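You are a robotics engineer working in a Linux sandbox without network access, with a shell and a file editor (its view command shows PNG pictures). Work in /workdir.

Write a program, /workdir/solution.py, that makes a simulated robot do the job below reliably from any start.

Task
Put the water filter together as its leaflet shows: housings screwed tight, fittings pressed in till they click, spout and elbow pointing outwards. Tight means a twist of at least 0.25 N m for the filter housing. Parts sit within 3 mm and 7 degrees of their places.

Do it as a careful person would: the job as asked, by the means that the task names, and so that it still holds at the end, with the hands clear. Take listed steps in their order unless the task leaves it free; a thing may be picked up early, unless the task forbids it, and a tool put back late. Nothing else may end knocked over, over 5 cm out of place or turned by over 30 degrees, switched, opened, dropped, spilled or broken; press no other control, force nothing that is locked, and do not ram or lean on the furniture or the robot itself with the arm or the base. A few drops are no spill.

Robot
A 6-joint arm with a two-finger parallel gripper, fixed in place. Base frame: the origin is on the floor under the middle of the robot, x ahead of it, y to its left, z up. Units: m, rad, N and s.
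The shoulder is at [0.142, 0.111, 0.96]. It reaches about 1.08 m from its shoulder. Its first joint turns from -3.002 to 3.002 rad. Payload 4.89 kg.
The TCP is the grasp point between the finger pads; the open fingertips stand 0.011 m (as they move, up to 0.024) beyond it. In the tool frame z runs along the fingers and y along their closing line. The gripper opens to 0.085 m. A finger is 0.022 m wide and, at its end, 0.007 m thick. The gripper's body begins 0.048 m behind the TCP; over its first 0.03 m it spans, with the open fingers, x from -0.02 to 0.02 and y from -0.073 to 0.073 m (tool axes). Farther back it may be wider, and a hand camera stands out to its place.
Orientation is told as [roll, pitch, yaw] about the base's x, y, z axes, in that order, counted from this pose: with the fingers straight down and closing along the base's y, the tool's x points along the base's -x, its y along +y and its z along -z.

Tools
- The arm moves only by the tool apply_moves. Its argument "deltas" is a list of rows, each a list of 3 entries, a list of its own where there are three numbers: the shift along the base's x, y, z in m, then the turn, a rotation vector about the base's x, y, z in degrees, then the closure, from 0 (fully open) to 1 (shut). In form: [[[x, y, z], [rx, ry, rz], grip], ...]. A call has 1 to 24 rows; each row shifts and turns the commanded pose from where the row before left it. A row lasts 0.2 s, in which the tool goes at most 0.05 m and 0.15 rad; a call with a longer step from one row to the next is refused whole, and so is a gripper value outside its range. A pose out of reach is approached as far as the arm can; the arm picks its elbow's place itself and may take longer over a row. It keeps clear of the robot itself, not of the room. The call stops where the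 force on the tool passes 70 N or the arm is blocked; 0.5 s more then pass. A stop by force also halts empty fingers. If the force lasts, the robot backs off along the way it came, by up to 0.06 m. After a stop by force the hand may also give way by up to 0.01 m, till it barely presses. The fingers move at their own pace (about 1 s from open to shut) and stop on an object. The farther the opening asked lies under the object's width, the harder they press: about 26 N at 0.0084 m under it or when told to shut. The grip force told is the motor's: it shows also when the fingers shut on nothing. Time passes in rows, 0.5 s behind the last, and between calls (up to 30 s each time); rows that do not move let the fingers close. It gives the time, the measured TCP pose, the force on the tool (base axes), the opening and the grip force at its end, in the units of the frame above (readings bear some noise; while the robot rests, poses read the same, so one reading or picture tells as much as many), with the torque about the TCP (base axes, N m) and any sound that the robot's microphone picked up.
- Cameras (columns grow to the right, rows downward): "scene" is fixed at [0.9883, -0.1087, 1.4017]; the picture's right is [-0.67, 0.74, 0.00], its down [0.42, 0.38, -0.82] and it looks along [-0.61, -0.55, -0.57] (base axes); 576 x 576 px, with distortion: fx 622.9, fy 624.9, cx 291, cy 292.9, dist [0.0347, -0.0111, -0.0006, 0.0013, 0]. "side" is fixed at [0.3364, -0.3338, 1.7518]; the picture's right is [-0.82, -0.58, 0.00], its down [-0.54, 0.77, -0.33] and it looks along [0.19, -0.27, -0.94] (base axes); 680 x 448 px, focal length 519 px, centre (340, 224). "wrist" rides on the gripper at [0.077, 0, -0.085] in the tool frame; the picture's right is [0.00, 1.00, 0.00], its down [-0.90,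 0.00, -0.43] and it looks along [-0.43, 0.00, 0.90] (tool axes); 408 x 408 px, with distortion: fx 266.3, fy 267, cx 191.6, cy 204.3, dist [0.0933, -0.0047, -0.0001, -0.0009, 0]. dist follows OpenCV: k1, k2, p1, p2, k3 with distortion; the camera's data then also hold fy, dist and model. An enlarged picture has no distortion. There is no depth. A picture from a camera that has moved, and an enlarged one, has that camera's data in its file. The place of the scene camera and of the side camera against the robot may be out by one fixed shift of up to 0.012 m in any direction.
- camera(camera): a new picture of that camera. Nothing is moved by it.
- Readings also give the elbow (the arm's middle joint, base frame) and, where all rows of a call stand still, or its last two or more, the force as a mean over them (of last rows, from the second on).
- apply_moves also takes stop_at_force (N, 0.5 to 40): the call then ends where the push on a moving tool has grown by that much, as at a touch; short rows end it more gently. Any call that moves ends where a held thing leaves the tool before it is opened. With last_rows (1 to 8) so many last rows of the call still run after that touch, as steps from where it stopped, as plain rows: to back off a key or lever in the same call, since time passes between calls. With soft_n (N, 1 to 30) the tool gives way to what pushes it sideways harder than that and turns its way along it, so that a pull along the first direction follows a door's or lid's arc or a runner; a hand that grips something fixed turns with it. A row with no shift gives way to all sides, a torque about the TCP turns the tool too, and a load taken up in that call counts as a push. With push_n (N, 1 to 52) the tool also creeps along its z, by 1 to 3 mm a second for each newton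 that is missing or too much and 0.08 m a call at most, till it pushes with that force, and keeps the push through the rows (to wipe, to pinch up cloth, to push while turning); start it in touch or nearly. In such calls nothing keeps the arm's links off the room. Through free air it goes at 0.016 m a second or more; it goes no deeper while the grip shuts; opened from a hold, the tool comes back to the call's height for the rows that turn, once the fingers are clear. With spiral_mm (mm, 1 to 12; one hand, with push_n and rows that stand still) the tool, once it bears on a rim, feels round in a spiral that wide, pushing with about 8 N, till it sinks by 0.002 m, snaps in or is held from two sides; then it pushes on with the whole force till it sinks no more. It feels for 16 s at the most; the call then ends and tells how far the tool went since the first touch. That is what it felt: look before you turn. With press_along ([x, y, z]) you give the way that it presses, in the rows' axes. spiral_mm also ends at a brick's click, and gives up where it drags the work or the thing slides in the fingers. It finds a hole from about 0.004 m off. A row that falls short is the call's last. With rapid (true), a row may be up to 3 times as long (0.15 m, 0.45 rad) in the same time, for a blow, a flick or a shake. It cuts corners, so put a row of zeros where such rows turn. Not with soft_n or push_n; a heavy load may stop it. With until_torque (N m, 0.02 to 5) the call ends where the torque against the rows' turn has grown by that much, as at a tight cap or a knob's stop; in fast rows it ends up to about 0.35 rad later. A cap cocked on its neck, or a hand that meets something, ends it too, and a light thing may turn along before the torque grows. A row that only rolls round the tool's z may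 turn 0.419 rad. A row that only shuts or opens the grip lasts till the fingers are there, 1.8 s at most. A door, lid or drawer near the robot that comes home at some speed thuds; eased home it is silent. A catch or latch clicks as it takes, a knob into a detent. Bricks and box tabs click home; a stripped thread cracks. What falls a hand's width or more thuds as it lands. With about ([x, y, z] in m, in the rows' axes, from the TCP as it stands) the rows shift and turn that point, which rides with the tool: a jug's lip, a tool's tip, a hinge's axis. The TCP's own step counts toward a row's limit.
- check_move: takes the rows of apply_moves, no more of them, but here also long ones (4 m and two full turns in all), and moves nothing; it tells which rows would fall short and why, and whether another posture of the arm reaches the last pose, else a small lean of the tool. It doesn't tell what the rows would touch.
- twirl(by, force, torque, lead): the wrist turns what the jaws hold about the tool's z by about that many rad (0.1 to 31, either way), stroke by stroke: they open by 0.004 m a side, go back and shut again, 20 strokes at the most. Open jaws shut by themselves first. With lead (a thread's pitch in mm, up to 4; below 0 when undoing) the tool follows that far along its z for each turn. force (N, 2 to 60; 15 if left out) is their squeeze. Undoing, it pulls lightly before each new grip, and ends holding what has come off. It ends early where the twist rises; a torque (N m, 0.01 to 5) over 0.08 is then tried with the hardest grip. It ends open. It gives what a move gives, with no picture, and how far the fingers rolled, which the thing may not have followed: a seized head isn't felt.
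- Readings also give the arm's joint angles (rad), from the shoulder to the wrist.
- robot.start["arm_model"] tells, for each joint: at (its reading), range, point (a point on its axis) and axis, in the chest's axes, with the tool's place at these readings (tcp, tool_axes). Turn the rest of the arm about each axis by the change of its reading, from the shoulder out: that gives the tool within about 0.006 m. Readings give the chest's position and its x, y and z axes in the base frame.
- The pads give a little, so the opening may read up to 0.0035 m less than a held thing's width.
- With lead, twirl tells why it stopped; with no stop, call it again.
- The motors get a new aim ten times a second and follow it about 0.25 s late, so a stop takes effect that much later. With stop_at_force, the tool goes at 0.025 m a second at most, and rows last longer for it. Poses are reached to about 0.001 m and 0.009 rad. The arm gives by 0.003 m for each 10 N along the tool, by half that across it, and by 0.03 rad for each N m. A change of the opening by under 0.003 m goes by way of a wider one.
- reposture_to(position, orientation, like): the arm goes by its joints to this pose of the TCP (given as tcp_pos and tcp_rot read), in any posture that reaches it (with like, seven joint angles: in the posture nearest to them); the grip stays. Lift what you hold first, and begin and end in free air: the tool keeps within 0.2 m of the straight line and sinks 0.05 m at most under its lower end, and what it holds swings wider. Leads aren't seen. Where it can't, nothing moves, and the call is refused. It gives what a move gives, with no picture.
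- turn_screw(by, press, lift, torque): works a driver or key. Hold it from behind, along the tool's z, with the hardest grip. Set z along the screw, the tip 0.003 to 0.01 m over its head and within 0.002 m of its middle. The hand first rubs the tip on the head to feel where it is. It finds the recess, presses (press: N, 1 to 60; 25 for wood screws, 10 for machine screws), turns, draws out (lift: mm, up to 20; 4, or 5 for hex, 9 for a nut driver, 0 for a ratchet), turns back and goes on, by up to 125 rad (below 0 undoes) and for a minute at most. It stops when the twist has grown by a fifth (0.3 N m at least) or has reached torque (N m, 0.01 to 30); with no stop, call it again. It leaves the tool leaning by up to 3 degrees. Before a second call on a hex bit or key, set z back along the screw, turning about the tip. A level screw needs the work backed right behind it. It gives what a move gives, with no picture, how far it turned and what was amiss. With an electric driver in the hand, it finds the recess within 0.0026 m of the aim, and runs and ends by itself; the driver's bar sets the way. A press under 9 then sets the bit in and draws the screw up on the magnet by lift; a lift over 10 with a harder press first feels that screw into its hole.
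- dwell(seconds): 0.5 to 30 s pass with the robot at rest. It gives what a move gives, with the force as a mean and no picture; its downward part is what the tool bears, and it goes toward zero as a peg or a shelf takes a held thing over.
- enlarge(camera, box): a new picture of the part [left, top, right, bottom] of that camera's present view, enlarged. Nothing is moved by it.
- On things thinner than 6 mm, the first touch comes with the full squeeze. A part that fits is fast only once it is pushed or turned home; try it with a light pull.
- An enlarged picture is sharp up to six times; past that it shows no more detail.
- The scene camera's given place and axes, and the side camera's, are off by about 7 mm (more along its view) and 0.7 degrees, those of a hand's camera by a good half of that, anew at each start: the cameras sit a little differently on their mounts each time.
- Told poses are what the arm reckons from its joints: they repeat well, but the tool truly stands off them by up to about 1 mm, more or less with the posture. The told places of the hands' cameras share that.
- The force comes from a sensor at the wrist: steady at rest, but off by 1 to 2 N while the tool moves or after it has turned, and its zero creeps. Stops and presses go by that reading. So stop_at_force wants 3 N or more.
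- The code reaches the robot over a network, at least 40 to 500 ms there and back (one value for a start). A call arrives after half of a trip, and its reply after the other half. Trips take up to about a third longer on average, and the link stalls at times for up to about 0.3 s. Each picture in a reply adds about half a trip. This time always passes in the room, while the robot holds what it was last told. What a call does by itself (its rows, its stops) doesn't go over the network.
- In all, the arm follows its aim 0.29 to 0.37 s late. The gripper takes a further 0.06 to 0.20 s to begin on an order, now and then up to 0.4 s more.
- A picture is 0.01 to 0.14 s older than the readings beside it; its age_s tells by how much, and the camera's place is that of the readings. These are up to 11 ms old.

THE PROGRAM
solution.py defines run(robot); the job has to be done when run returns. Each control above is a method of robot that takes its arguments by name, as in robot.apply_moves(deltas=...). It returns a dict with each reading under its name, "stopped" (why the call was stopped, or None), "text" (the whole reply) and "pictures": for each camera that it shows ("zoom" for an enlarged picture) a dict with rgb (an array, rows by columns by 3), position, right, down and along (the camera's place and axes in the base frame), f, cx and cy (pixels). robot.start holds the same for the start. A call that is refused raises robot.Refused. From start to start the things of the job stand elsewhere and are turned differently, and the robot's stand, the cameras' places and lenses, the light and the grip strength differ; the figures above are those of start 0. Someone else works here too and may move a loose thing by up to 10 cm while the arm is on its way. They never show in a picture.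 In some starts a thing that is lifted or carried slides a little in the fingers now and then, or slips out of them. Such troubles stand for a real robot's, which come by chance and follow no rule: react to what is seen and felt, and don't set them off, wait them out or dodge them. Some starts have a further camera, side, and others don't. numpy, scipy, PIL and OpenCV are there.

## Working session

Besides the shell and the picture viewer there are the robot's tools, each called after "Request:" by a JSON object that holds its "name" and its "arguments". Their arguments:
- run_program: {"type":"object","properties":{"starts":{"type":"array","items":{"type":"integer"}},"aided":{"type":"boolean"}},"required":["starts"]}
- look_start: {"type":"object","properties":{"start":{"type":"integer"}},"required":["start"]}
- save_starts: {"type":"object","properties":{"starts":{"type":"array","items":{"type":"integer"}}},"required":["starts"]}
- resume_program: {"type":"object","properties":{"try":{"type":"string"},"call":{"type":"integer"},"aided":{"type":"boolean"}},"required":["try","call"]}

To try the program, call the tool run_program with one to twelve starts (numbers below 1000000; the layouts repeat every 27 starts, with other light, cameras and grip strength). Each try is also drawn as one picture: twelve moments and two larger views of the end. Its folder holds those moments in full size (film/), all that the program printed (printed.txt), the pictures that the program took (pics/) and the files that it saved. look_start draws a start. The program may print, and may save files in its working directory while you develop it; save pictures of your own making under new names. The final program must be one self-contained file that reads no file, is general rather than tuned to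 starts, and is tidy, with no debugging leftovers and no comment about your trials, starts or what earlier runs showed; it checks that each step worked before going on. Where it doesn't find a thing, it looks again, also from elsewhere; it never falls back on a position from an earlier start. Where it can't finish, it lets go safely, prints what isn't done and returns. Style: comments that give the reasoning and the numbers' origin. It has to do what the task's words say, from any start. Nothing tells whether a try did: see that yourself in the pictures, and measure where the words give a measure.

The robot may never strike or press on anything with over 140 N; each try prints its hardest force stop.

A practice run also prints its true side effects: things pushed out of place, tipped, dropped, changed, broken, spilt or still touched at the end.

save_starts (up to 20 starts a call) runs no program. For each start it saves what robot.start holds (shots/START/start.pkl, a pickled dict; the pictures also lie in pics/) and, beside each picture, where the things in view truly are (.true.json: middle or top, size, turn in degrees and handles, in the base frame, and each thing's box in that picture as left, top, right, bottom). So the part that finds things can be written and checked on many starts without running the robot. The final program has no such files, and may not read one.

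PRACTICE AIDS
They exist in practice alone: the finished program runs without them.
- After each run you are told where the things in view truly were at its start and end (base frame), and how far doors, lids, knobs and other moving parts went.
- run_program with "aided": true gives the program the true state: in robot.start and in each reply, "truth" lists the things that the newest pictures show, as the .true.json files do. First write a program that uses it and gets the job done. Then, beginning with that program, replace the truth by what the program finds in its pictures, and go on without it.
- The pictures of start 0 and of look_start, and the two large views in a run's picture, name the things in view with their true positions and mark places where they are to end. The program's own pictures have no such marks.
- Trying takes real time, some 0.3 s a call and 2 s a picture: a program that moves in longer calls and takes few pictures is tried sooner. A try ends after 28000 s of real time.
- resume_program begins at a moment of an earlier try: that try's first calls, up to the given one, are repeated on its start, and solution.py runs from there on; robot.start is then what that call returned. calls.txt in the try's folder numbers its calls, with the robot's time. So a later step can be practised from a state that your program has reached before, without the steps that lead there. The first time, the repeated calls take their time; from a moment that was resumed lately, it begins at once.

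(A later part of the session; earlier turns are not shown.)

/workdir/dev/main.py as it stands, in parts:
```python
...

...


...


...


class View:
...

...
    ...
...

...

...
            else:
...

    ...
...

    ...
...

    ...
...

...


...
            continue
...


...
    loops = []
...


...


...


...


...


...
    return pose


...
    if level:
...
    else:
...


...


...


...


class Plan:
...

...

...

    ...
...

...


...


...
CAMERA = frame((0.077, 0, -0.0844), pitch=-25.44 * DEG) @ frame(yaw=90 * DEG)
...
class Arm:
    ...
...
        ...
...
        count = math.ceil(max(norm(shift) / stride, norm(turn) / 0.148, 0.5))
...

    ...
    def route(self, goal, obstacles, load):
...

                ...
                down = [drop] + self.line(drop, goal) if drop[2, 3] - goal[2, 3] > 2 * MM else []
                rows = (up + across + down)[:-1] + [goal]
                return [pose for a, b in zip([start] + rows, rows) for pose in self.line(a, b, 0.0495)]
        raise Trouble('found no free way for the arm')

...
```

View /workdir/m.png

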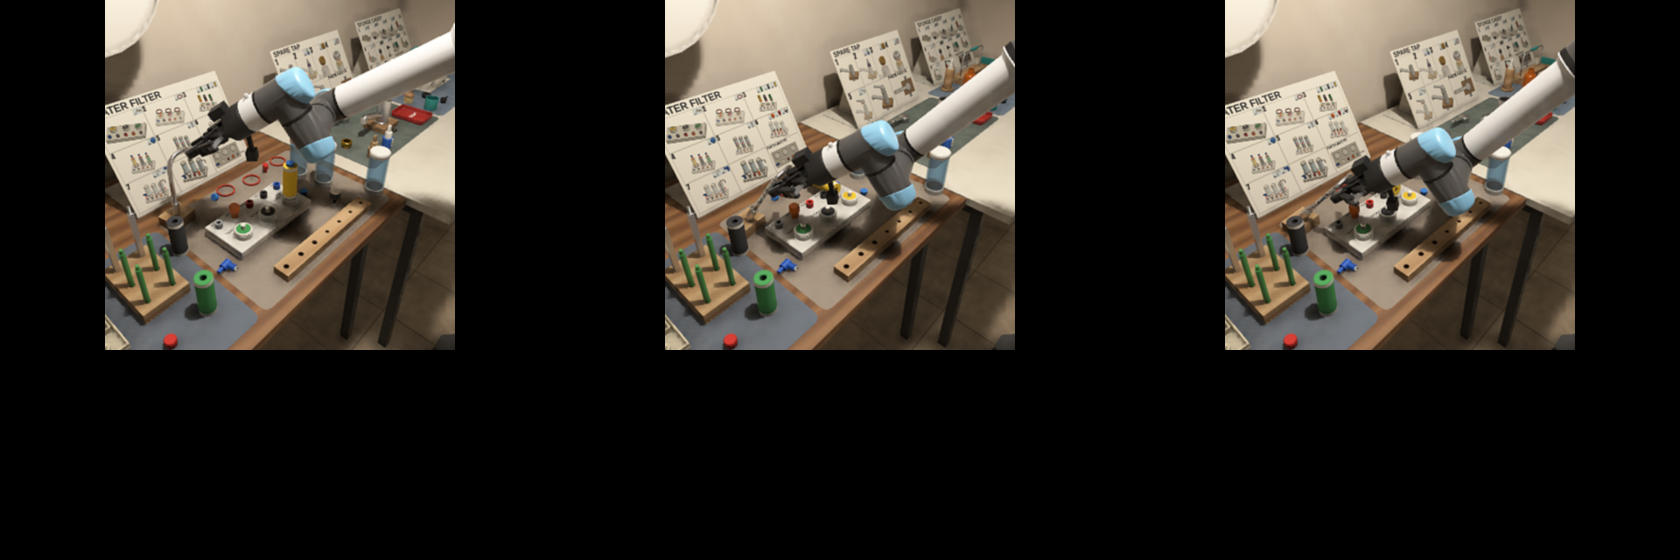

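```bash
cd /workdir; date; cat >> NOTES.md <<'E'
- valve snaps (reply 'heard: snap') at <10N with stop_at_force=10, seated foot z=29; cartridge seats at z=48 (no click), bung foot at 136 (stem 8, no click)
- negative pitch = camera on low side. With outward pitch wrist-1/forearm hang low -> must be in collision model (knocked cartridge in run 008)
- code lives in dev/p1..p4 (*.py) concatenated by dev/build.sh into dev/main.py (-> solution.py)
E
cat > dev/p1_parts.py <<'E'
"""Assemble the water filter in the order of its leaflet.

The hand camera finds every part by fitting the part's outline to edges in the
pictures, after calibrating itself on the filter base. Each part is then taken
with a grasp that is checked for reach and clearance, looked at in the fingers,
and set into its seat by feel. Parts that lie on their side or are in the way
are first stood up somewhere else; a part that gets lost is searched for again.

Poses are 4 x 4 matrices in metres. The parts' shapes are given in millimetres,
as measured from calibrated close-ups; a part's origin is the middle of its foot
and its z axis points up when it is mounted.
"""
import itertools
import math
from functools import cached_property, lru_cache

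import cv2
import numpy as np
from numpy.linalg import inv, norm
from scipy.spatial import ConvexHull
from scipy.spatial.transform import Rotation

MM = 1e-3
DEG = math.pi / 180
UP = np.array([0.0, 0.0, 1.0])
TABLE = 0.74  # height of the bench top


# --------------------------------------------------------------------------
# Geometry
# --------------------------------------------------------------------------

def frame(position=(0, 0, 0), yaw=0.0, pitch=0.0):
    """The pose at a position, pitched about y and then turned about z."""
    cy, sy, cp, sp = math.cos(yaw), math.sin(yaw), math.cos(pitch), math.sin(pitch)
    return np.array([[cy * cp, -sy, cy * sp, position[0]],
                     [sy * cp, cy, sy * sp, position[1]],
                     [-sp, 0, cp, position[2]],
                     [0, 0, 0, 1.0]])


def twist(shift=(0, 0, 0), turn=(0, 0, 0), about=(0, 0, 0)):
    """The motion that turns by a rotation vector about a point, then shifts."""
    motion = np.eye(4)
    motion[:3, :3] = Rotation.from_rotvec(turn).as_matrix()
    motion[:3, 3] = np.add(shift, about) - motion[:3, :3] @ about
    return motion


def shifted(pose, shift):
    moved = pose.copy()
    moved[:3, 3] += shift
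    return moved


def place(pose, points):
    return np.asarray(points) @ pose[:3, :3].T + pose[:3, 3]


def turn_between(first, second):
    return Rotation.from_matrix(second[:3, :3] @ first[:3, :3].T).as_rotvec()


def heading(vector):
    return math.atan2(vector[1], vector[0])


def tilt(pose):
    return math.acos(np.clip(pose[2, 2], -1, 1))


def wrap(angle):
    return (angle + math.pi) % (2 * math.pi) - math.pi


def unit(vectors):
    return vectors / np.maximum(norm(vectors, axis=-1, keepdims=True), 1e-12)


def circle(radius, z, x=0.0, y=0.0, count=32):
    """Points on a level circle that is given in millimetres."""
    angle = np.arange(count) * 2 * math.pi / count
    return MM * np.column_stack([x + radius * np.cos(angle), y + radius * np.sin(angle),
                                 np.full(count, float(z))])


def lattice(xs, ys, zs):
    return MM * np.array(list(itertools.product(xs, ys, zs)), float)


# --------------------------------------------------------------------------
# Shapes
# --------------------------------------------------------------------------

class Solid:
    """A convex piece of a thing. `skin` holds points that show its paint."""

    def __init__(self, points, paint=None, skin=(), axis=None, bore=0.0):
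        self.points, self.paint, self.axis, self.bore = points, paint, axis, bore
        self.skin = np.reshape(skin, (-1, 3))
        self.planes = np.unique(ConvexHull(points).equations.round(6), axis=0)
        self.centre = points.mean(axis=0)
        self.radius = norm(points - self.centre, axis=1).max()


def lathe(profile, paint, at=np.eye(4), ends=(0.7, 0.7), bore=0.0):
    """A turned solid from (radius, z) pairs. Its end faces show the paint at
    the fractions `ends` of their radius, or not at all where that is 0."""
    skin = [circle((r0 + r1) / 2, z0 + (z1 - z0) * part, count=8)
            for (r0, z0), (r1, z1) in zip(profile, profile[1:]) if z1 - z0 > 4
            for part in (0.3, 0.7)]
    skin += [circle(r * part, z, count=8)
             for (r, z), part in zip((profile[0], profile[-1]), ends) if part]
    points = np.vstack([circle(r, z) for r, z in profile])
    return Solid(place(at, points), paint, place(at, np.reshape(skin, (-1, 3))),
                 at[:3, 2], bore * MM)


def pipe(corners, radius, paint):
    """A bent tube through (x, z) corners, as a chain of straight pieces."""
    pieces = []
    for (x0, z0), (x1, z1) in zip(corners, corners[1:]):
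        at = frame((x0 * MM, 0, z0 * MM), pitch=math.atan2(x1 - x0, z1 - z0))
        length = math.hypot(x1 - x0, z1 - z0)
        pieces.append(lathe([(radius, 0), (radius, length)], paint, at, (0, 0)))
    return pieces


class Grip:
    """A stretch low..high of a part's axis that the pads can squeeze.

    The fingers stay above `floor`, where the part's seat ends. `azimuths` limits
    the closing direction (0: along the part's y) and `middle` is the x of the
    grip's middle, for a part that is not round there."""

    def __init__(self, width, low, high, floor, azimuths=None, middle=0.0):
        self.width, self.low, self.high = width * MM, low * MM, high * MM
        self.floor, self.middle, self.azimuths = floor * MM, middle * MM, azimuths


class Kind:
    """What one sort of thing looks like, how it can rest and how it is held.

    `marks` are loops that show as edges besides the outline, `dabs` are further
    (paint, points) pairs, and `rests` are (pitch, roll) angles in degrees."""

    def __init__(self, name, solids, marks=(), dabs=(), grips=(), rests=((0, 0),),
                 is_round=True, stem=None):
        self.name, self.solids, self.marks, self.grips = name, solids, marks, grips
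        self.is_round, self.stem = is_round, stem
        self.dabs = [(s.paint, s.skin) for s in solids if s.paint and len(s.skin)] + list(dabs)
        self.points = np.vstack([s.points for s in solids])
        self.centre = (self.points.min(axis=0) + self.points.max(axis=0)) / 2
        self.radius = norm(self.points - self.centre, axis=1).max()
        self.height = self.points[:, 2].max()
        self.rests = [self.resting(*angles) for angles in rests]

    def resting(self, pitch, roll):
        """The pose so turned, touching z = 0, with its middle over the origin."""
        pose = frame(pitch=pitch * DEG) @ twist(turn=(roll * DEG, 0, 0))
        middle = place(pose, self.centre)
        return shifted(pose, (-middle[0], -middle[1], -place(pose, self.points)[:, 2].min()))


class Thing:
    """One part and where it is believed to be; `pose` is None while it is lost."""

    def __init__(self, kind, pose=None):
        self.kind, self.pose = kind, pose
        self.mounted = False

    @property
    def centre(self):
        return place(self.pose, self.kind.centre)


PLATE_TOP, NECK_TOP, SPIGOT_TOP, PORT_TOP, RACK_TOP = 28.0, 47.8, 62.0, 43.2, 22.0
NECKS = {'yellow': (-88, 27), 'black': (0, 27), 'green': (88, 27)}
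PORTS = {'blue': (-110, -40), 'black': (-55, -40), 'red': (0, -40),
         'orange': (55, -40), 'steel': (110, -40)}
RACK_HOLES = {'wide': (-156, -104, -52), 'narrow': (0, 52, 104, 156)}
STEM = 14.0  # all fittings plug in with the same stem
BUNG_STEM = 8.0
ON_SIDE, ON_HEAD = (90, 0), (180, 0)


def at_mm(x, y, z=0.0, yaw=0.0):
    return frame((x * MM, y * MM, z * MM), yaw)


def stem(paint):
    return lathe([(3.7, 0), (4.6, 1), (4.6, STEM)], paint, ends=(0, 0))


def make_base():
    solids = [Solid(lattice((-135, 135), (-68, 68), (0, PLATE_TOP - 0.5)), 'white',
                    lattice((-125, -44, 44, 125), (0, 55), (PLATE_TOP,)))]
    marks, dabs = [], []
    for paint, (x, y) in NECKS.items():
        solids.append(lathe([(23.2, PLATE_TOP), (23.2, 46), (21.5, NECK_TOP - 0.3)],
                            None, at_mm(x, y)))
        solids.append(lathe([(6, NECK_TOP), (6, 60), (4, SPIGOT_TOP)], None, at_mm(x, y)))
        marks.append(circle(18.25, NECK_TOP - 0.3, x, y))
        dabs.append((paint, circle(13, NECK_TOP, x, y, 8)))
    for paint, (x, y) in PORTS.items():
        solids.append(lathe([(10.25, PLATE_TOP), (10.25, PORT_TOP)], paint, at_mm(x, y), (0, 0.8)))
    return Kind('filter base', solids, marks, dabs)


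def make_rack():
    bar = Solid(lattice((-177, 177), (-22, 22), (0, RACK_TOP)), 'wood',
                lattice(range(-130, 131, 52), (-12, 12), (RACK_TOP,)))
    marks = [circle(6.75 if size == 'wide' else 5.2, RACK_TOP, x)
             for size, holes in RACK_HOLES.items() for x in holes]
    return Kind('rack', [bar], marks)


def make_cartridge(name, paint):
    body = lathe([(18, 0), (19, 1), (19, 95), (18, 96)], paint)
    bands = [circle(19, z) for z in (9.5, 86.5)]
    return Kind(name, [body], bands, grips=[Grip(38, 68, 94, 1)], rests=[(0, 0), ON_SIDE])


BASE, RACK = make_base(), make_rack()
CARTRIDGES = {'yellow': make_cartridge('sediment cartridge', 'yellow'),
              'black': make_cartridge('carbon cartridge', 'black'),
              'green': make_cartridge('mineral cartridge', 'green')}
SEAL = Kind('seal', [lathe([(27.2, 0), (27.2, 5.6), (26.6, 6.2)], 'red', ends=(0.94, 0.94),
                           bore=23.6)],
            [circle(23.8, 6.2)], grips=[Grip(54.4, 0.5, 6, 1)])
BUNG = Kind('bung', [lathe([(5.3, 0), (6.2, 1), (6.2, BUNG_STEM)], 'sky'),
                     lathe([(11, BUNG_STEM), (11, 17), (10, 18)], 'sky', ends=(0.8, 0.7))],
            grips=[Grip(21.8, 8.5, 17.5, 9)], rests=[(0, 0), (62, 0), ON_HEAD], stem='wide')
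HOUSING = Kind('housing', [lathe([(28, 0), (28, 12)], None),
                           lathe([(27.5, 12), (27.5, 120)], 'glass', ends=(0, 0)),
                           lathe([(28.2, 120), (28.2, 132), (25.5, 135)], 'white', ends=(0, 0.7))],
               [circle(28, 12), circle(28.2, 120)], grips=[Grip(56.3, 114, 133, 1)],
               rests=[(0, 0), ON_SIDE])
METER = Kind('pressure meter',
             [stem(None), lathe([(8, STEM), (8, 19)], None),
              lathe([(9, 19), (16.5, 22.5), (16.5, 37.2), (15.3, 38.5)], 'black', ends=(0, 0))],
             [circle(14.7, 38.5)], [('white', circle(8, 38.6, count=8))],
             [Grip(33, 23, 37, 15)], [(0, 0), ON_SIDE, ON_HEAD], stem='narrow')
STOPPER = Kind('flush stopper',
               [stem('red'), lathe([(8, STEM), (9.3, 15.5), (9.3, 30.5), (8, 32)], 'red')],
               grips=[Grip(18.4, 15.5, 31, 15)], rests=[(0, 0), ON_SIDE, ON_HEAD], stem='narrow')
VALVE = Kind('valve',
             [stem('orange'), lathe([(12, STEM), (13.8, 16), (13.8, 31.7), (11.5, 34)], 'orange')],
             grips=[Grip(27, 16, 32, 15)], rests=[(0, 0), ON_SIDE, ON_HEAD], stem='narrow')
# The elbow's arm and the spout's bow point along their +x.
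ARM_AXIS = frame((0, 0, 30 * MM), pitch=90 * DEG)
ELBOW = Kind('inlet elbow',
             [stem('blue'), lathe([(8.7, STEM), (9.5, 15), (9.5, 39), (7.5, 41)], 'blue'),
              lathe([(8, 5), (8, 23.5)], 'blue', ARM_AXIS, (0, 0)),
              lathe([(6.5, 23.5), (6.5, 26.5)], None, ARM_AXIS)],
             grips=[Grip(19, 17, 39, 15, (0, 180)), Grip(36, 24, 36, 15, (90, 270), 8.5)],
             rests=[(0, 0), (0, 90), (0, -90)], is_round=False, stem='narrow')
BOW = [(0, 45), (0, 148), (3, 162), (13, 173), (27, 177.5), (45, 177.5), (59, 173), (69, 162),
       (72, 148), (72, 136)]
SPOUT = Kind('spout', [stem(None), lathe([(9.5, STEM), (9.5, 43), (7.5, 45)], 'steel', ends=(0, 0))]
             + pipe(BOW, 6, 'steel'),
             grips=[Grip(12, 128, 152, 15), Grip(12, 85, 115, 15), Grip(19, 20, 43, 15)],
             rests=[(0, 0), (0, 90), (0, -90)], is_round=False, stem='narrow')
BLOCK_TOP = 31.0
BLOCK = Kind('spout block', [Solid(lattice((-35, 35), (-32, 32), (0, BLOCK_TOP)), 'wood',
                                   lattice((-22, 0, 22), (-22, 22), (BLOCK_TOP,)))],
             is_round=False)
E
cat > dev/p2_vision.py <<'E'


# --------------------------------------------------------------------------
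# Vision
# --------------------------------------------------------------------------

# Hue range in degrees and saturation range of each paint under white light.
PAINTS = {'red': (-18, 11, 0.45, 1), 'orange': (11, 36, 0.52, 1), 'yellow': (37, 66, 0.45, 1),
          'green': (85, 170, 0.25, 1), 'sky': (190, 217, 0.42, 1), 'blue': (214, 245, 0.45, 1),
          'wood': (20, 44, 0.24, 0.62), 'glass': (150, 240, 0.04, 0.55)}


def step(value, edge, width):
    """A soft comparison: 0 well under the edge, 1 well over it."""
    return np.clip(0.5 + (value - edge) / width, 0, 1)


def sample(image, pixels):
    """Bilinear values at pixels of shape (n, m, 2); 0 outside the picture."""
    return cv2.remap(image, pixels.astype(np.float32), None, cv2.INTER_LINEAR)


class View:
    """An undistorted picture with its camera. `mount` corrects the told camera
    pose, `gains` undo the colour cast and `hand` lists solids that block the view."""

    def __init__(self, picture, mount=np.eye(4), gains=(1, 1, 1), hand=()):
        left, _, right = np.linalg.svd(np.column_stack(
            [picture['right'], picture['down'], picture['along']]))
        self.told = frame(picture['position'])
        self.told[:3, :3] = left @ right
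        self.rgb, self.f = picture['rgb'], picture['f']
        self.middle = np.array([picture['cx'], picture['cy']])
        if 'dist' in picture:
            lens = np.array([[self.f, 0, picture['cx']], [0, picture['fy'], picture['cy']], [0, 0, 1]])
            plain = lens.copy()
            plain[1, 1] = self.f
            self.rgb = cv2.undistort(self.rgb, lens, np.asarray(picture['dist'], float), None, plain)
        self.size = np.array(self.rgb.shape[1::-1])
        self.hand = list(hand)
        self.correct(mount, gains)

    def correct(self, mount, gains):
        self.pose = self.told @ mount
        self.eye, self.axes = self.pose[:3, 3], self.pose[:3, :3]
        self.gains, self.masks = np.asarray(gains, np.float32), {}

    def project(self, points):
        local = (points - self.eye) @ self.axes
        return self.middle + self.f * local[..., :2] / np.maximum(local[..., 2:], 1e-3)

    def inside(self, pixels, margin=4):
        return np.all((pixels > margin) & (pixels < self.size - 1 - margin), axis=-1)

    def on_level(self, pixels, z):
        """Where the rays of pixels meet the height z."""
        plane = (np.asarray(pixels) - self.middle) / self.f
        rays = np.concatenate([plane, np.ones(plane.shape[:-1] + (1,))], -1) @ self.axes.T
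        return self.eye + rays * (z - self.eye[2]) / np.minimum(rays[..., 2:], -1e-3)

    def scale(self, point):
        """Pixels per metre at a point."""
        return self.f / max((point - self.eye) @ self.axes[:, 2], 1e-3)

    def paint(self, name):
        """How well each pixel agrees with a paint, from 0 to 1."""
        if 'hsv' not in self.masks:
            smooth = cv2.GaussianBlur(self.rgb.astype(np.float32), (0, 0), 0.9)
            self.masks['hsv'] = cv2.cvtColor((smooth + 3) * self.gains, cv2.COLOR_RGB2HSV)
        if name not in self.masks:
            hue, saturation, value = cv2.split(self.masks['hsv'])
            level = value / np.median(value)  # the exposure differs from picture to picture
            if name == 'black':
                mask = step(-level, -0.75, 0.4) * step(-saturation, -0.45, 0.2)
            elif name == 'white':
                mask = step(level, 0.5, 0.3) * step(-saturation, -0.2, 0.12)
            elif name == 'steel':
                mask = step(-saturation, -0.35, 0.2)
            else:
                first, last, pale, deep = PAINTS[name]
                away = np.abs((hue - (first + last) / 2 + 180) % 360 - 180)
                mask = (step(-away, (first - last) / 2, 6) * step(saturation, pale, pale / 3)
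                        * step(-saturation, -deep - 0.05, 0.1))
            self.masks[name] = mask.astype(np.float32)
        return self.masks[name]

    @cached_property
    def slopes(self):
        """Squared colour gradient as (cos, sin) of its doubled direction, so that
        an edge counts whichever side is brighter. Logarithms make an edge as
        strong in the hand's shadow as in the light."""
        log = np.log(cv2.GaussianBlur(self.rgb.astype(np.float32), (0, 0), 0.7) + 15)
        colour = np.dstack([0.8 * log.mean(axis=2), log[..., 0] - log[..., 1],
                            log[..., 2] - log[..., 1]])
        gx, gy = cv2.Sobel(colour, -1, 1, 0) / 8, cv2.Sobel(colour, -1, 0, 1) / 8
        return np.dstack([(gx * gx - gy * gy).sum(axis=2), 2 * (gx * gy).sum(axis=2)])

    @cached_property
    def grain(self):
        """The gradient that an edge must exceed to stand out from the noise."""
        return max(0.025, 2.5 * math.sqrt(np.median(norm(self.slopes, axis=2))))

    @cached_property
    def lines(self):
        """Edge directions with all clear edges equally strong, spread a little."""
        even = self.slopes / (norm(self.slopes, axis=2, keepdims=True) + self.grain ** 2)
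        return cv2.GaussianBlur(even.astype(np.float32), (0, 0), 1.0)

    def edges(self, pixels, normals, reach):
        """Offset along the normals to the likeliest edge, and its weight in 0..1."""
        offsets = np.arange(-reach - 1, reach + 1.1, 0.5)
        slopes = sample(self.slopes, pixels[:, None] + offsets[None, :, None] * normals[:, None])
        along = np.sqrt(np.maximum(0, np.einsum('ijk,ik->ij', slopes, doubled(normals))))
        peak = along[:, 2:-2] * (along[:, 2:-2] >= np.maximum(along[:, 1:-3], along[:, 3:-1]))
        best = 2 + np.argmax(peak * np.exp(-(offsets[2:-2] / reach) ** 2), axis=1)
        rows = np.arange(len(pixels))
        before, top, after = along[rows, best - 2], along[rows, best], along[rows, best + 2]
        fine = np.clip(0.5 * (after - before) / np.maximum(2 * top - before - after, 1e-9), -0.5, 0.5)
        strength = peak[rows, best - 2] ** 2
        return offsets[best] + fine, strength / (strength + self.grain ** 2)


def doubled(normals):
    return np.column_stack([normals[:, 0] ** 2 - normals[:, 1] ** 2,
                            2 * normals[:, 0] * normals[:, 1]])


def posed(things):
    return [(solid, thing.pose) for thing in things if thing.pose is not None
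            for solid in thing.kind.solids]


def hidden(eye, points, solids, beyond=0.0):
    """Which points lie behind one of the (solid, pose) pairs, seen from the eye.
    Solids are shrunk by 0.4 mm so that they do not hide their own surface. With
    `beyond`, a solid up to that far behind a point counts as well."""
    length = norm(points - eye, axis=1)
    rays = (points - eye) / length[:, None]
    covered = np.zeros(len(points), bool)
    for solid, pose in solids:
        to_centre = place(pose, solid.centre) - eye
        near = to_centre @ to_centre - (rays @ to_centre) ** 2 < solid.radius ** 2
        near &= ~covered
        if solid.bore or not near.any():
            continue
        normals = solid.planes[:, :3] @ pose[:3, :3].T
        outside = normals @ (eye - pose[:3, 3]) + solid.planes[:, 3] + 0.4 * MM
        rate = rays[near] @ normals.T
        cross = -outside / np.where(np.abs(rate) < 1e-9, 1e-9, rate)
        enter = np.where(rate < 0, cross, 0).max(axis=1)
        leave = np.where(rate >= 0, cross, np.inf).min(axis=1)
        covered[near] = (enter < leave) & (enter < length[near] + beyond)
    return covered


def outline(view, kind, pose, others=()):
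    """The visible points of a thing's outline and marks, with their normals in
    the picture, and the share of them that is neither covered nor out of frame."""
    loops = []
    for solid in kind.solids:
        points = place(pose, solid.points)
        loops.append(points[cv2.convexHull(view.project(points).astype(np.float32),
                                           returnPoints=False).ravel()])
    loops += [place(pose, mark) for mark in kind.marks]
    spacing = max(2.0, view.scale(place(pose, kind.centre)) * min(kind.radius, 0.06) / 20)
    found, normals, is_mark = [], [], []
    for index, loop in enumerate(loops):
        loop = np.vstack([loop, loop[:1]])
        sides = np.diff(view.project(loop), axis=0)
        lengths = np.maximum(norm(sides, axis=1), 1e-9)
        ends = np.cumsum(lengths)
        spots = np.arange(spacing / 2, ends[-1], max(spacing, ends[-1] / 200))
        side = np.searchsorted(ends, spots)
        part = ((ends[side] - spots) / lengths[side])[:, None]
        found.append(loop[side] * part + loop[side + 1] * (1 - part))
        normals.append(sides[side, ::-1] * (1, -1) / lengths[side, None])
        is_mark.append(np.full(len(spots), index >= len(kind.solids)))
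    points, normals, is_mark = np.vstack(found), np.vstack(normals), np.concatenate(is_mark)
    # Where two solids of a small part overlap, their paint leaves no edge.
    own = [(solid, pose) for solid in kind.solids]
    keep = ~hidden(view.eye, points, own)
    if kind is not BASE:
        rim = keep & ~is_mark
        keep[rim] = ~hidden(view.eye, points[rim], own, beyond=0.05)
    points, normals = points[keep], normals[keep]
    seen = view.inside(view.project(points))
    seen[seen] = ~hidden(view.eye, points[seen], view.hand + list(others))
    return points[seen], normals[seen], seen.mean() if len(seen) else 0.0


def paint_match(view, kind, pose, others=()):
    """The mean agreement of the thing's visible skin with its paints."""
    solids = [(solid, pose) for solid in kind.solids] + view.hand + list(others)
    points = place(pose, np.vstack([skin for _, skin in kind.dabs]))
    pixels = view.project(points)
    seen = view.inside(pixels) & ~hidden(view.eye, points, solids)
    paints = np.concatenate([[paint] * len(skin) for paint, skin in kind.dabs])
    shares = [sample(view.paint(paint), pixels[seen & (paints == paint)][None]).mean()
              for paint in sorted(set(paints[seen]))]
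    return np.mean(shares) if shares else 0.5


def match(view, kind, pose, others=()):
    """How well a thing at that pose explains a view (0..1), and how much of it shows."""
    points, normals, share = outline(view, kind, pose, others)
    if len(points) < 10:
        return 0.0, 0.0
    offset, weight = view.edges(view.project(points), normals, 2.5)
    slack = 1.0 + 0.3 * MM * view.scale(points.mean(axis=0))
    edges = np.mean(weight * np.exp(-(offset / slack) ** 2))
    return edges * min(1.0, 0.15 + 1.2 * paint_match(view, kind, pose, others)), share


def support(views, kind, pose, others=()):
    """The match over several views, each weighted by how much it shows; 0 if
    all together show too little. Also returns that sum of shares."""
    scores, shares = np.array([match(view, kind, pose, others) for view in views]).T
    weights = shares ** 2
    return (scores @ weights / weights.sum() if shares.sum() > 0.15 else 0.0), shares.sum()


def edge_equations(view, kind, pose, others, reach):
    """For each outline point: where it is, how its offset in the picture grows
    with a shift in space, that offset to the nearest edge, and a weight."""
    points, normals, _ = outline(view, kind, pose, others)
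    if len(points) < 10:
        return np.zeros((0, 3)), np.zeros((0, 3)), np.zeros(0), np.zeros(0)
    pixels = view.project(points)
    offset, weight = view.edges(pixels, normals, reach)
    depth = (points - view.eye) @ view.axes[:, 2]
    lean = -np.sum(normals * (pixels - view.middle), axis=1) / view.f
    gradient = np.column_stack([normals, lean]) @ view.axes.T * (view.f / depth)[:, None]
    # Neighbouring points err alike: a view counts as 40 points of 0.7 px at most.
    return points, gradient, offset, weight * min(1.0, 40 / len(points)) / 0.7 ** 2


def solve(rows, offsets, weights, sigma, so_far, reach):
    """Robust least squares with a prior of the given sigma about the start."""
    prior = np.diag(1 / np.square(sigma))
    change = np.zeros(len(sigma))
    for limit in (reach, reach / 2, reach / 3, reach / 3):
        scaled = rows.T * (weights / (1 + ((offsets - rows @ change) / max(limit, 0.7)) ** 2) ** 2)
        change = np.linalg.solve(scaled @ rows + prior, scaled @ offsets - prior @ so_far)
    return change


# Freedom of a fit: standard deviations of shifts along and turns about x, y, z.
FIXED = 1e-6
ON_FLAT = (10 * MM, 10 * MM, FIXED, FIXED, FIXED, 20 * DEG)
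NEAR_REST = (10 * MM, 10 * MM, 0.5 * MM, 2 * DEG, 2 * DEG, 20 * DEG)
FREE = (10 * MM, 10 * MM, 10 * MM, 20 * DEG, 20 * DEG, 20 * DEG)


def refine(views, kind, pose, sigma, others=(), reaches=(4, 3, 2), axes=np.eye(3), pivot=None):
    """Move a pose until its outline lies on the views' edges. `sigma` holds along
    `axes`, and turns are about the point `pivot` of the thing."""
    so_far = np.zeros(6)
    for reach in reaches:
        about = place(pose, kind.centre if pivot is None else pivot)
        parts = [edge_equations(view, kind, pose, others, reach) for view in views]
        points, gradient, offsets, weights = (np.concatenate(part) for part in zip(*parts))
        rows = np.hstack([gradient @ axes, np.cross(points - about, gradient) @ axes])
        change = solve(rows, offsets, weights, sigma, so_far, reach)
        so_far += change
        pose = twist(axes @ change[:3], axes @ change[3:], about) @ pose
    return pose


def slide(view, kind, pose, span, others=(), level=True):
    """Try the outline at all shifts up to `span` in the picture. Returns the best
    score and the pose moved there, on its level or else square to the view."""
    points, normals, share = outline(view, kind, pose, others)
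    if len(points) < 10 or share < 0.2:
        return 0.0, pose
    every = max(1, len(points) // 90)
    pixels, direction = view.project(points[::every]), doubled(normals[::every])
    centre = place(pose, kind.centre)
    far = int(min(60, span * view.scale(centre))) + 1
    lines = cv2.copyMakeBorder(view.lines, far, far, far, far, cv2.BORDER_CONSTANT)
    scores = sum(lines[y:y + 2 * far + 1, x:x + 2 * far + 1] @ way.astype(np.float32)
                 for (x, y), way in zip(pixels.round().astype(int), direction)) / len(pixels)
    row, column = np.unravel_index(np.argmax(scores), scores.shape)
    shift = np.array([column - far, row - far])
    if level:
        move = view.on_level(view.project(centre) + shift, centre[2]) - centre
    else:
        move = view.axes[:, :2] @ shift / view.scale(centre)
    return scores[row, column], shifted(pose, move)


def calibrate(views, base):
    """Fit the hand camera's error on its mount together with the base's pose.
    Views at several turns of the wrist tell the two apart. The priors are the
    task's figures for the hand camera: about 4 mm and 0.4 degrees."""
    sigma = (4 * MM,) * 3 + (0.5 * DEG,) * 3 + (20 * MM, 20 * MM, 5 * DEG)
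    mount, so_far = np.eye(4), np.zeros(9)
    for view in views:
        view.correct(mount, view.gains)
    # Each view first finds the base by itself, since they may disagree by 1 cm.
    starts = [refine([view], BASE, slide(view, BASE, base, 15 * MM)[1], FREE) for view in views]
    for number, reach in enumerate((8, 8, 3, 2, 2)):
        rows, offsets, weights = [], [], []
        for view, start in zip(views, starts):
            seen_at = view.pose @ inv(view.told) @ start if number < 2 else base
            points, gradient, offset, weight = edge_equations(view, BASE, seen_at, (), min(reach, 3))
            wanted = place(base @ inv(seen_at), points)
            offsets.append(offset + np.sum(gradient * (points - wanted), axis=1))
            weights.append(weight)
            rows.append(np.hstack([-gradient @ view.axes,
                                   -np.cross(points - view.eye, gradient) @ view.axes,
                                   gradient[:, :2], np.cross(points - base[:3, 3], gradient)[:, 2:]]))
        change = solve(np.vstack(rows), np.concatenate(offsets), np.concatenate(weights),
                       sigma, so_far, reach)
        so_far += change
        mount = mount @ twist(change[:3], change[3:6])
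        base = twist((*change[6:8], 0), (0, 0, change[8]), base[:3, 3]) @ base
        for view in views:
            view.correct(mount, view.gains)
    return mount, base


def white_gains(views, base):
    """Colour gains that make the base's plate grey, from its unclipped pixels."""
    spots = place(base, lattice(range(-125, 126, 10), (-12, -4, 56, 62), (PLATE_TOP,)))
    colours = np.vstack([sample(view.rgb, view.project(spots)[None])[0] for view in views]) * 1.0
    colours = colours[(colours.max(axis=1) < 245) & (colours.min(axis=1) > 60)]
    if len(colours) < 20:
        return np.ones(3)
    return 1 / np.median(colours / colours.mean(axis=1, keepdims=True), axis=0)


def blobs(view, paint, z, least, most):
    """Middles, at the height z, of patches of a paint with an area in least..most."""
    _, _, stats, middles = cv2.connectedComponentsWithStats((view.paint(paint) > 0.5).astype(np.uint8))
    spots = view.on_level(middles[1:], z)
    return [spot for spot, area in zip(spots, stats[1:, cv2.CC_STAT_AREA])
            if area > 8 and least < area / view.scale(spot) ** 2 < most]


def find_base(view):
    """The base's pose from its yellow and green discs, or None. The discs cover
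    about 9 cm2 each, less when seen aslant, and stand 176 mm apart."""
    level = TABLE + NECK_TOP * MM
    best, found = 0.3, None
    for yellow, green in itertools.product(blobs(view, 'yellow', level, 1.5e-4, 16e-4),
                                           blobs(view, 'green', level, 1.5e-4, 16e-4)):
        if abs(norm(green - yellow) - 176 * MM) < 18 * MM:
            pose = frame((yellow + green) / 2, heading(green - yellow)) @ at_mm(0, -27, -NECK_TOP)
            pose = refine([view], BASE, slide(view, BASE, pose, 8 * MM)[1], ON_FLAT)
            score = match(view, BASE, refine([view], BASE, pose, FREE))[0]
            if score > best:
                best, found = score, pose
    return found


class Plan:
    """A patch of the bench seen from straight above, in square cells."""

    def __init__(self, pose, half_x, half_y, cell):
        self.cell = cell
        x, y = np.meshgrid(np.arange(-half_x, half_x, cell), np.arange(-half_y, half_y, cell))
        self.spots = place(pose, np.dstack([x, y, np.zeros_like(x)]))

    def pixels(self, view, height):
        """Where the cells at that height appear, and how much each counts: not at
        all behind the fingers, and less when seen aslant."""
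        points = self.spots + height * UP
        pixels = view.project(points)
        free = np.ones(view.rgb.shape[:2], np.float32)
        for solid, pose in view.hand:
            hull = cv2.convexHull(view.project(place(pose, solid.points)).astype(np.int32))
            cv2.fillConvexPoly(free, hull, 0)
        return pixels, sample(free, pixels) * unit(view.eye - points)[..., 2].astype(np.float32) ** 4

    def paint(self, views, paint, height):
        total, weights = 0.0, 0.02
        for view in views:
            pixels, weight = self.pixels(view, height)
            total, weights = total + weight * sample(view.paint(paint), pixels), weights + weight
        return total / weights

    def circles(self, views, radius, height):
        """How much of a level circle about each cell shows as edges."""
        total, weights = 0.0, 0.05
        reach = int(radius / self.cell) + 3
        x, y = np.meshgrid(*[np.arange(-reach, reach + 1)] * 2)
        ring = np.exp(-((np.hypot(x, y) - radius / self.cell) / 0.7) ** 2)
        angle = 2 * np.arctan2(y, x)
        for view in views:
            pixels, weight = self.pixels(view, height)
            flat = np.log(sample(view.rgb, pixels).astype(np.float32) + 15)
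            gx, gy = cv2.Sobel(flat, -1, 1, 0) / 8, cv2.Sobel(flat, -1, 0, 1) / 8
            strength = (gx * gx + gy * gy).sum(axis=2) + 3 * view.grain ** 2
            for part, wave in (((gx * gx - gy * gy).sum(axis=2), np.cos(angle)),
                               (2 * (gx * gy).sum(axis=2), np.sin(angle))):
                total = total + cv2.filter2D(weight * part / strength, -1, ring * wave / ring.sum())
            weights = weights + cv2.filter2D(weight, -1, ring / ring.sum())
        return total / weights

    def peaks(self, scores, least, apart, count):
        """The spots of the highest local maxima."""
        scores = scores.astype(np.float32)
        spots = []
        while len(spots) < count and scores.max() > least:
            row, column = np.unravel_index(np.argmax(scores), scores.shape)
            spots.append(self.spots[row, column])
            cv2.circle(scores, (int(column), int(row)), int(apart / self.cell), 0, -1)
        return spots


def find_rack(views, base):
    """The rack's pose, with +y towards the base, or None: the best place for a
    bar of wood that has something else along both of its sides."""
    plan = Plan(frame(base[:3, 3]), 0.45, 0.45, 4 * MM)
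    wood = plan.paint(views, 'wood', RACK_TOP * MM).astype(np.float32)
    x, y = np.meshgrid(*[np.arange(-50, 51) * 4.0] * 2)
    tries = []
    for yaw in np.arange(0, 180, 3) * DEG:
        along = np.abs(x * math.cos(yaw) + y * math.sin(yaw))
        across = np.abs(y * math.cos(yaw) - x * math.sin(yaw))
        bar = (along < 177) & (across < 20)
        beside = (along < 197) & (across < 40) & ((along > 181) | (across > 26))
        scores = cv2.filter2D(wood, -1, bar / bar.sum() - beside / beside.sum())
        tries.append((scores.max(), yaw, plan.spots.reshape(-1, 3)[np.argmax(scores)]))
    best, found = 0.35, None
    for _, yaw, spot in sorted(tries, key=lambda entry: -entry[0])[:5]:
        pose = frame(spot, yaw)
        if place(inv(pose), base[:3, 3])[1] < 0:
            pose = frame(spot, yaw + math.pi)
        view = max(views, key=lambda view: outline(view, RACK, pose)[2])
        pose = refine(views, RACK, slide(view, RACK, pose, 20 * MM)[1], ON_FLAT, reaches=(6, 4, 3, 2))
        score = support(views, RACK, pose)[0]
        if score > best:
            best, found = score, pose
    return found
E
cat > dev/p3_arm.py <<'E'


# --------------------------------------------------------------------------
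# The hand and the arm
# --------------------------------------------------------------------------

FULL_OPEN = 0.0853
DOWN = np.diag([-1.0, 1.0, -1.0, 1.0])  # the tool's axes with the fingers straight down
# The hand camera in the tool frame, as the task gives it: its columns are the
# picture's right, its down and its line of sight.
CAMERA = np.array([[0, -0.903, -0.4296, 0.077], [1, 0, 0, 0],
                   [0, -0.4296, 0.903, -0.0844], [0, 0, 0, 1]])
PAD_HALF, PAD_LENGTH = 11 * MM, 37.5 * MM


def fingertip(opening):
    """How far the fingertips stand beyond the TCP. They swing on links of 57 mm,
    from 24 mm when shut to 11 mm when open."""
    return 24 * MM - (57 * MM - math.sqrt((57 * MM) ** 2 - (opening / 2 - 5.5 * MM) ** 2))


def finger_pieces(opening):
    """Corner points (mm) of one finger, and the (y, z) ends of its two links."""
    inner, tip = opening / 2 / MM, fingertip(opening) / MM
    driver = (np.interp(opening, (0, 0.043, 0.085), (55, 63, 64)),
              np.interp(opening, (0, 0.043, 0.085), (-64, -74, -86)))
    knuckle, heel = (inner + 6, tip - 43), (inner + 21, tip - 50)
    return inner, tip, [(knuckle, (12.7, -78), 13), (heel, driver, 7), (knuckle, heel, 7)]


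@lru_cache(maxsize=None)
def hand_balls(opening):
    """The hand as balls (x, y, z, radius) in the tool frame, measured from
    pictures. The bulky pieces carry a margin of 3 mm in their radius."""
    inner, tip, links = finger_pieces(opening)
    across = (-11, -5.5, 0, 5.5, 11)
    pieces = [(lattice(across, (inner, inner + 7.5), tip - np.arange(0, 38, 6.2)), 0),
              (lattice(across, (inner + 13.5,), tip - np.arange(6, 44, 6.2)), 0)]
    for start, end, half in links:
        pieces += [(lattice((-half, 0, half), (y,), (z,)), 8)
                   for y, z in np.linspace(start, end, 3 if start[1] - end[1] < 10 else 6)]
    pieces += [(points * (1, -1, 1), radius) for points, radius in pieces]
    pieces += [(lattice((-12, 0, 12), (-16, -8, 0, 8, 16), (-53,)), 4),  # palm
               (lattice((-10, 10), (-30, 30), (-70, -84)), 12),
               (circle(30, -105, count=12), 11),
               (lattice((0,), (0,), range(-135, -261, -25)), 43),  # body and flange
               (lattice((-54, -42), (-16, 0, 16), (-86, -103, -120)), 6),  # cable box
               (lattice((50, 62), (0,), (-108,)), 11),  # camera and its bracket
               (place(CAMERA, lattice((-11, 0, 11), (-11, 0, 11), (-24, -12, -1))), 6)]
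    return np.vstack([np.column_stack([points, np.full(len(points), radius * MM)])
                      for points, radius in pieces])


@lru_cache(maxsize=None)
def hand_solids(opening):
    """The fingers and their links as solids, for what they hide from the camera."""
    inner, tip, links = finger_pieces(opening)
    pieces = [lattice((-12, 12), (inner + 0.5, inner + 14), (tip + 1, tip - 45))]
    pieces += [np.vstack([lattice((-half - 7, half + 7), (y - 6, y + 7), (z - 7, z + 7))
                          for y, z in (start, end)]) for start, end, half in links]
    return [Solid(points * (1, side, 1)) for points in pieces for side in (1, -1)]


class Linkage:
    """Closed-form kinematics of the arm, in the posture that it starts in: three
    parallel joints in an upright plane, then two wrist joints."""

    def __init__(self, start):
        model = start['arm_model']
        points = np.array(model['point']) + start['chest position']
        side, forward = np.array(model['axis'][1]), -np.array(model['axis'][5])
        tcp = np.add(model['tcp'], start['chest position'])
        self.shoulder = points[0]
        flat = [point - side * ((point - points[0]) @ side) for point in points]
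        self.upper, self.fore = norm(flat[3] - flat[1]), norm(flat[4] - flat[3])
        self.offset = (points[5] - points[0]) @ side
        self.neck = (points[6] - points[5]) @ forward
        self.hand = (tcp - points[5]) @ np.array(model['tool_axes'])[:, 2]
        self.limits = np.delete(np.array(model['range']), 2, axis=0) + (0.08, -0.08)
        self.limits[2, 0] = 0.2  # a straighter elbow gives way too easily
        self.limits[4] = (0.35, math.pi - 0.35)  # away from the wrist's singularity

    def joints(self, pose):
        """The joint angles for a tool pose, or None if it is out of reach."""
        along = pose[:3, 2]
        wrist = pose[:3, 3] - self.hand * along - self.shoulder
        distance = math.hypot(wrist[0], wrist[1])
        if distance < 0.25:
            return None
        pan = heading(wrist) - math.asin(self.offset / distance)
        c, s = math.cos(pan), math.sin(pan)
        ahead, aside = along[0] * c + along[1] * s, along[1] * c - along[0] * s
        pitch = math.atan2(-ahead, -along[2])
        x = wrist[0] * c + wrist[1] * s - self.neck * math.cos(pitch)
        z = wrist[2] + self.neck * math.sin(pitch)
        bend = (x * x + z * z - self.upper ** 2 - self.fore ** 2) / (2 * self.upper * self.fore)
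        if abs(bend) > 1:
            return None
        elbow = math.acos(bend)
        lift = math.atan2(x, z) - math.atan2(self.fore * math.sin(elbow), self.upper + self.fore * bend)
        neck = np.array([c * math.cos(pitch), s * math.cos(pitch), -math.sin(pitch)])
        roll = math.atan2(neck @ pose[:3, 1], -neck @ pose[:3, 0])
        angles = np.array([pan, lift, elbow, lift + elbow - pitch, math.acos(aside), roll])
        return angles

    def allowed(self, pose):
        """As joints(), but None also outside the joints' ranges."""
        angles = self.joints(pose)
        if angles is None or np.any(angles < self.limits[:, 0]) or np.any(angles > self.limits[:, 1]):
            return None
        return angles

    def skeleton(self, angles):
        """The elbow, the forearm's end, the wrist's first bend, and two axes."""
        pan, lift, elbow, wrist = angles[:4]
        ahead = np.array([math.cos(pan), math.sin(pan), 0])
        side = np.array([-ahead[1], ahead[0], 0])
        joint = self.shoulder + self.upper * (ahead * math.sin(lift) + UP * math.cos(lift))
        end = joint + self.fore * (ahead * math.sin(lift + elbow) + UP * math.cos(lift + elbow))
        neck = ahead * math.cos(lift + elbow - wrist) - UP * math.sin(lift + elbow - wrist)
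        return joint, end, end + self.offset * side, side, neck

    def pose(self, angles):
        _, _, bend, side, neck = self.skeleton(angles)
        along = side * math.cos(angles[4]) - np.cross(neck, side) * math.sin(angles[4])
        across = np.cross(neck, along) * math.sin(angles[5]) - neck * math.cos(angles[5])
        pose = frame(bend + self.neck * neck + self.hand * along)
        pose[:3, :3] = np.column_stack([across, np.cross(along, across), along])
        return pose

    def balls(self, angles):
        """The forearm and wrist as balls: links of 40 mm radius, with 12 mm to spare."""
        joint, end, bend, side, neck = self.skeleton(angles)
        points = np.vstack([np.linspace(joint, end, 9), np.linspace(end - 0.015 * side, bend, 5),
                            np.linspace(bend - 0.012 * neck, bend + self.neck * neck, 4)])
        return np.column_stack([points, np.full(len(points), 52 * MM)])


class Obstacles:
    """Things on the bench as upright columns with rounded box footprints. Nothing
    overhangs in this model, so a pose that is free stays free when raised."""

    def __init__(self):
        self.rows, self.owners = [], []

    def add(self, pose, half_x, half_y, radius, top, bore=0.0, owner=None):
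        yaw = heading(pose[:3, 0])
        self.rows.append((pose[0, 3], pose[1, 3], math.cos(yaw), math.sin(yaw),
                          half_x, half_y, radius, top, bore))
        self.owners.append(owner)

    def add_thing(self, thing):
        for solid in thing.kind.solids:
            points = place(thing.pose, solid.points)
            top = points[:, 2].max()
            if solid.axis is not None and abs(thing.pose[2, :3] @ solid.axis) > 0.98:
                middle = place(thing.pose, solid.centre)
                radius = norm((points - middle)[:, :2], axis=1).max()
                self.add(frame(middle), 0, 0, radius, top, solid.bore, thing)
            else:
                (x, y), size, angle = cv2.minAreaRect((points[:, :2] / MM).astype(np.float32))
                self.add(at_mm(x, y, yaw=angle * DEG), size[0] * MM / 2, size[1] * MM / 2, 0, top,
                         owner=thing)

    @cached_property
    def table(self):
        return np.array(self.rows, np.float32).reshape(-1, 9)

    def gaps(self, balls):
        """The least distance of the balls from each column, up to 40 mm."""
        x, y, _, _, half_x, half_y, radius, top, _ = self.table.T
        low = (balls[:, :3] - balls[:, 3:]).min(axis=0) - 40 * MM
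        high = (balls[:, :3] + balls[:, 3:]).max(axis=0) + 40 * MM
        size = np.hypot(half_x, half_y) + radius
        near = ((top > low[2]) & (x + size > low[0]) & (x - size < high[0])
                & (y + size > low[1]) & (y - size < high[1]))
        gaps = np.full(len(top), 40 * MM)
        if near.any():
            x, y, cos, sin, half_x, half_y, radius, top, bore = self.table[near].T[:, :, None]
            balls = balls.astype(np.float32)
            dx, dy = balls[:, 0] - x, balls[:, 1] - y
            u, v = np.abs(dx * cos + dy * sin) - half_x, np.abs(dy * cos - dx * sin) - half_y
            out = np.hypot(np.maximum(u, 0), np.maximum(v, 0)) + np.minimum(np.maximum(u, v), 0)
            out = np.where(bore > 0, np.maximum(out - radius, bore - out), out - radius)
            over = balls[:, 2] - top
            distance = (np.hypot(np.maximum(out, 0), np.maximum(over, 0))
                        + np.minimum(np.maximum(out, over), 0) - balls[:, 3])
            gaps[near] = np.minimum(distance.min(axis=1), 40 * MM)
        return gaps

    def gap(self, balls):
        return self.gaps(balls).min(initial=40 * MM)


def moved_balls(pose, balls):
    return np.column_stack([place(pose, balls[:, :3]), balls[:, 3]])


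def over_table(balls):
    return (balls[:, 2] - balls[:, 3]).min() - TABLE


class Trouble(Exception):
    """A step did not go as planned; the message says what was seen or felt."""


class Arm:
    """Moves the robot and keeps track of the tool's pose.

    The tool follows commanded steps more closely (0.3 mm) than its readings
    tell (0.5 mm), so the pose is the sum of the steps, set right by each hand
    picture, whose camera pose is the finest reading there is."""

    def __init__(self, robot):
        self.robot, self.reply = robot, robot.start
        self.linkage = Linkage(robot.start)
        self.pose = self.measured()
        self.closure = 0.0
        self.mount, self.gains = np.eye(4), np.ones(3)
        self.heard = ''

    def measured(self):
        pose = frame(self.reply['tcp_pos'])
        pose[:3, :3] = Rotation.from_euler('xyz', self.reply['tcp_rot']).as_matrix()
        return pose @ DOWN

    @property
    def opening(self):
        return round(self.reply['opening'], 3)

    def take(self, reply):
        """Note a reply. After a stop the arm's own aim is where it stands."""
        self.reply = reply
        self.heard += ' ' + str(reply.get('heard', ''))
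        if reply['stopped'] or 'out of reach' in reply['text']:
            self.pose = self.measured()

    def follow(self, poses, **options):
        """Go through the poses, a row each. Returns why it stopped, or None."""
        for first in range(0, len(poses), 24):
            rows = []
            for pose in poses[first:first + 24]:
                rows.append([(pose[:3, 3] - self.pose[:3, 3]).tolist(),
                             (turn_between(self.pose, pose) / DEG).tolist(), self.closure])
                self.pose = pose
            self.take(self.robot.apply_moves(deltas=rows, **options))
            if self.reply['stopped']:
                return self.reply['stopped']
        return None

    @staticmethod
    def line(start, end, stride=40 * MM):
        """Rows along a straight line, within the limits of 0.05 m and 0.15 rad."""
        shift, turn = end[:3, 3] - start[:3, 3], turn_between(start, end)
        count = math.ceil(max(norm(shift) / stride, norm(turn) / 0.14, 0.5))
        return [twist(shift * k / count, turn * k / count, start[:3, 3]) @ start
                for k in range(1, count + 1)]

    def swing(self, first, last):
        """Rows along a straight line in joint space, which never leaves the reach."""
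        count = 1
        while True:
            angles = np.linspace(first, last, count + 1)
            poses = [self.linkage.pose(entry) for entry in angles]
            worst = max(max(norm(b[:3, 3] - a[:3, 3]) / 0.047, norm(turn_between(a, b)) / 0.142)
                        for a, b in zip(poses, poses[1:]))
            if worst <= 1:
                return poses[1:], angles[1:]
            count = max(count + 1, int(count * worst))

    def move(self, pose, stride=40 * MM):
        stopped = self.follow(self.line(self.pose, pose, stride))
        if stopped:
            raise Trouble(stopped)

    def feel(self, pose, force):
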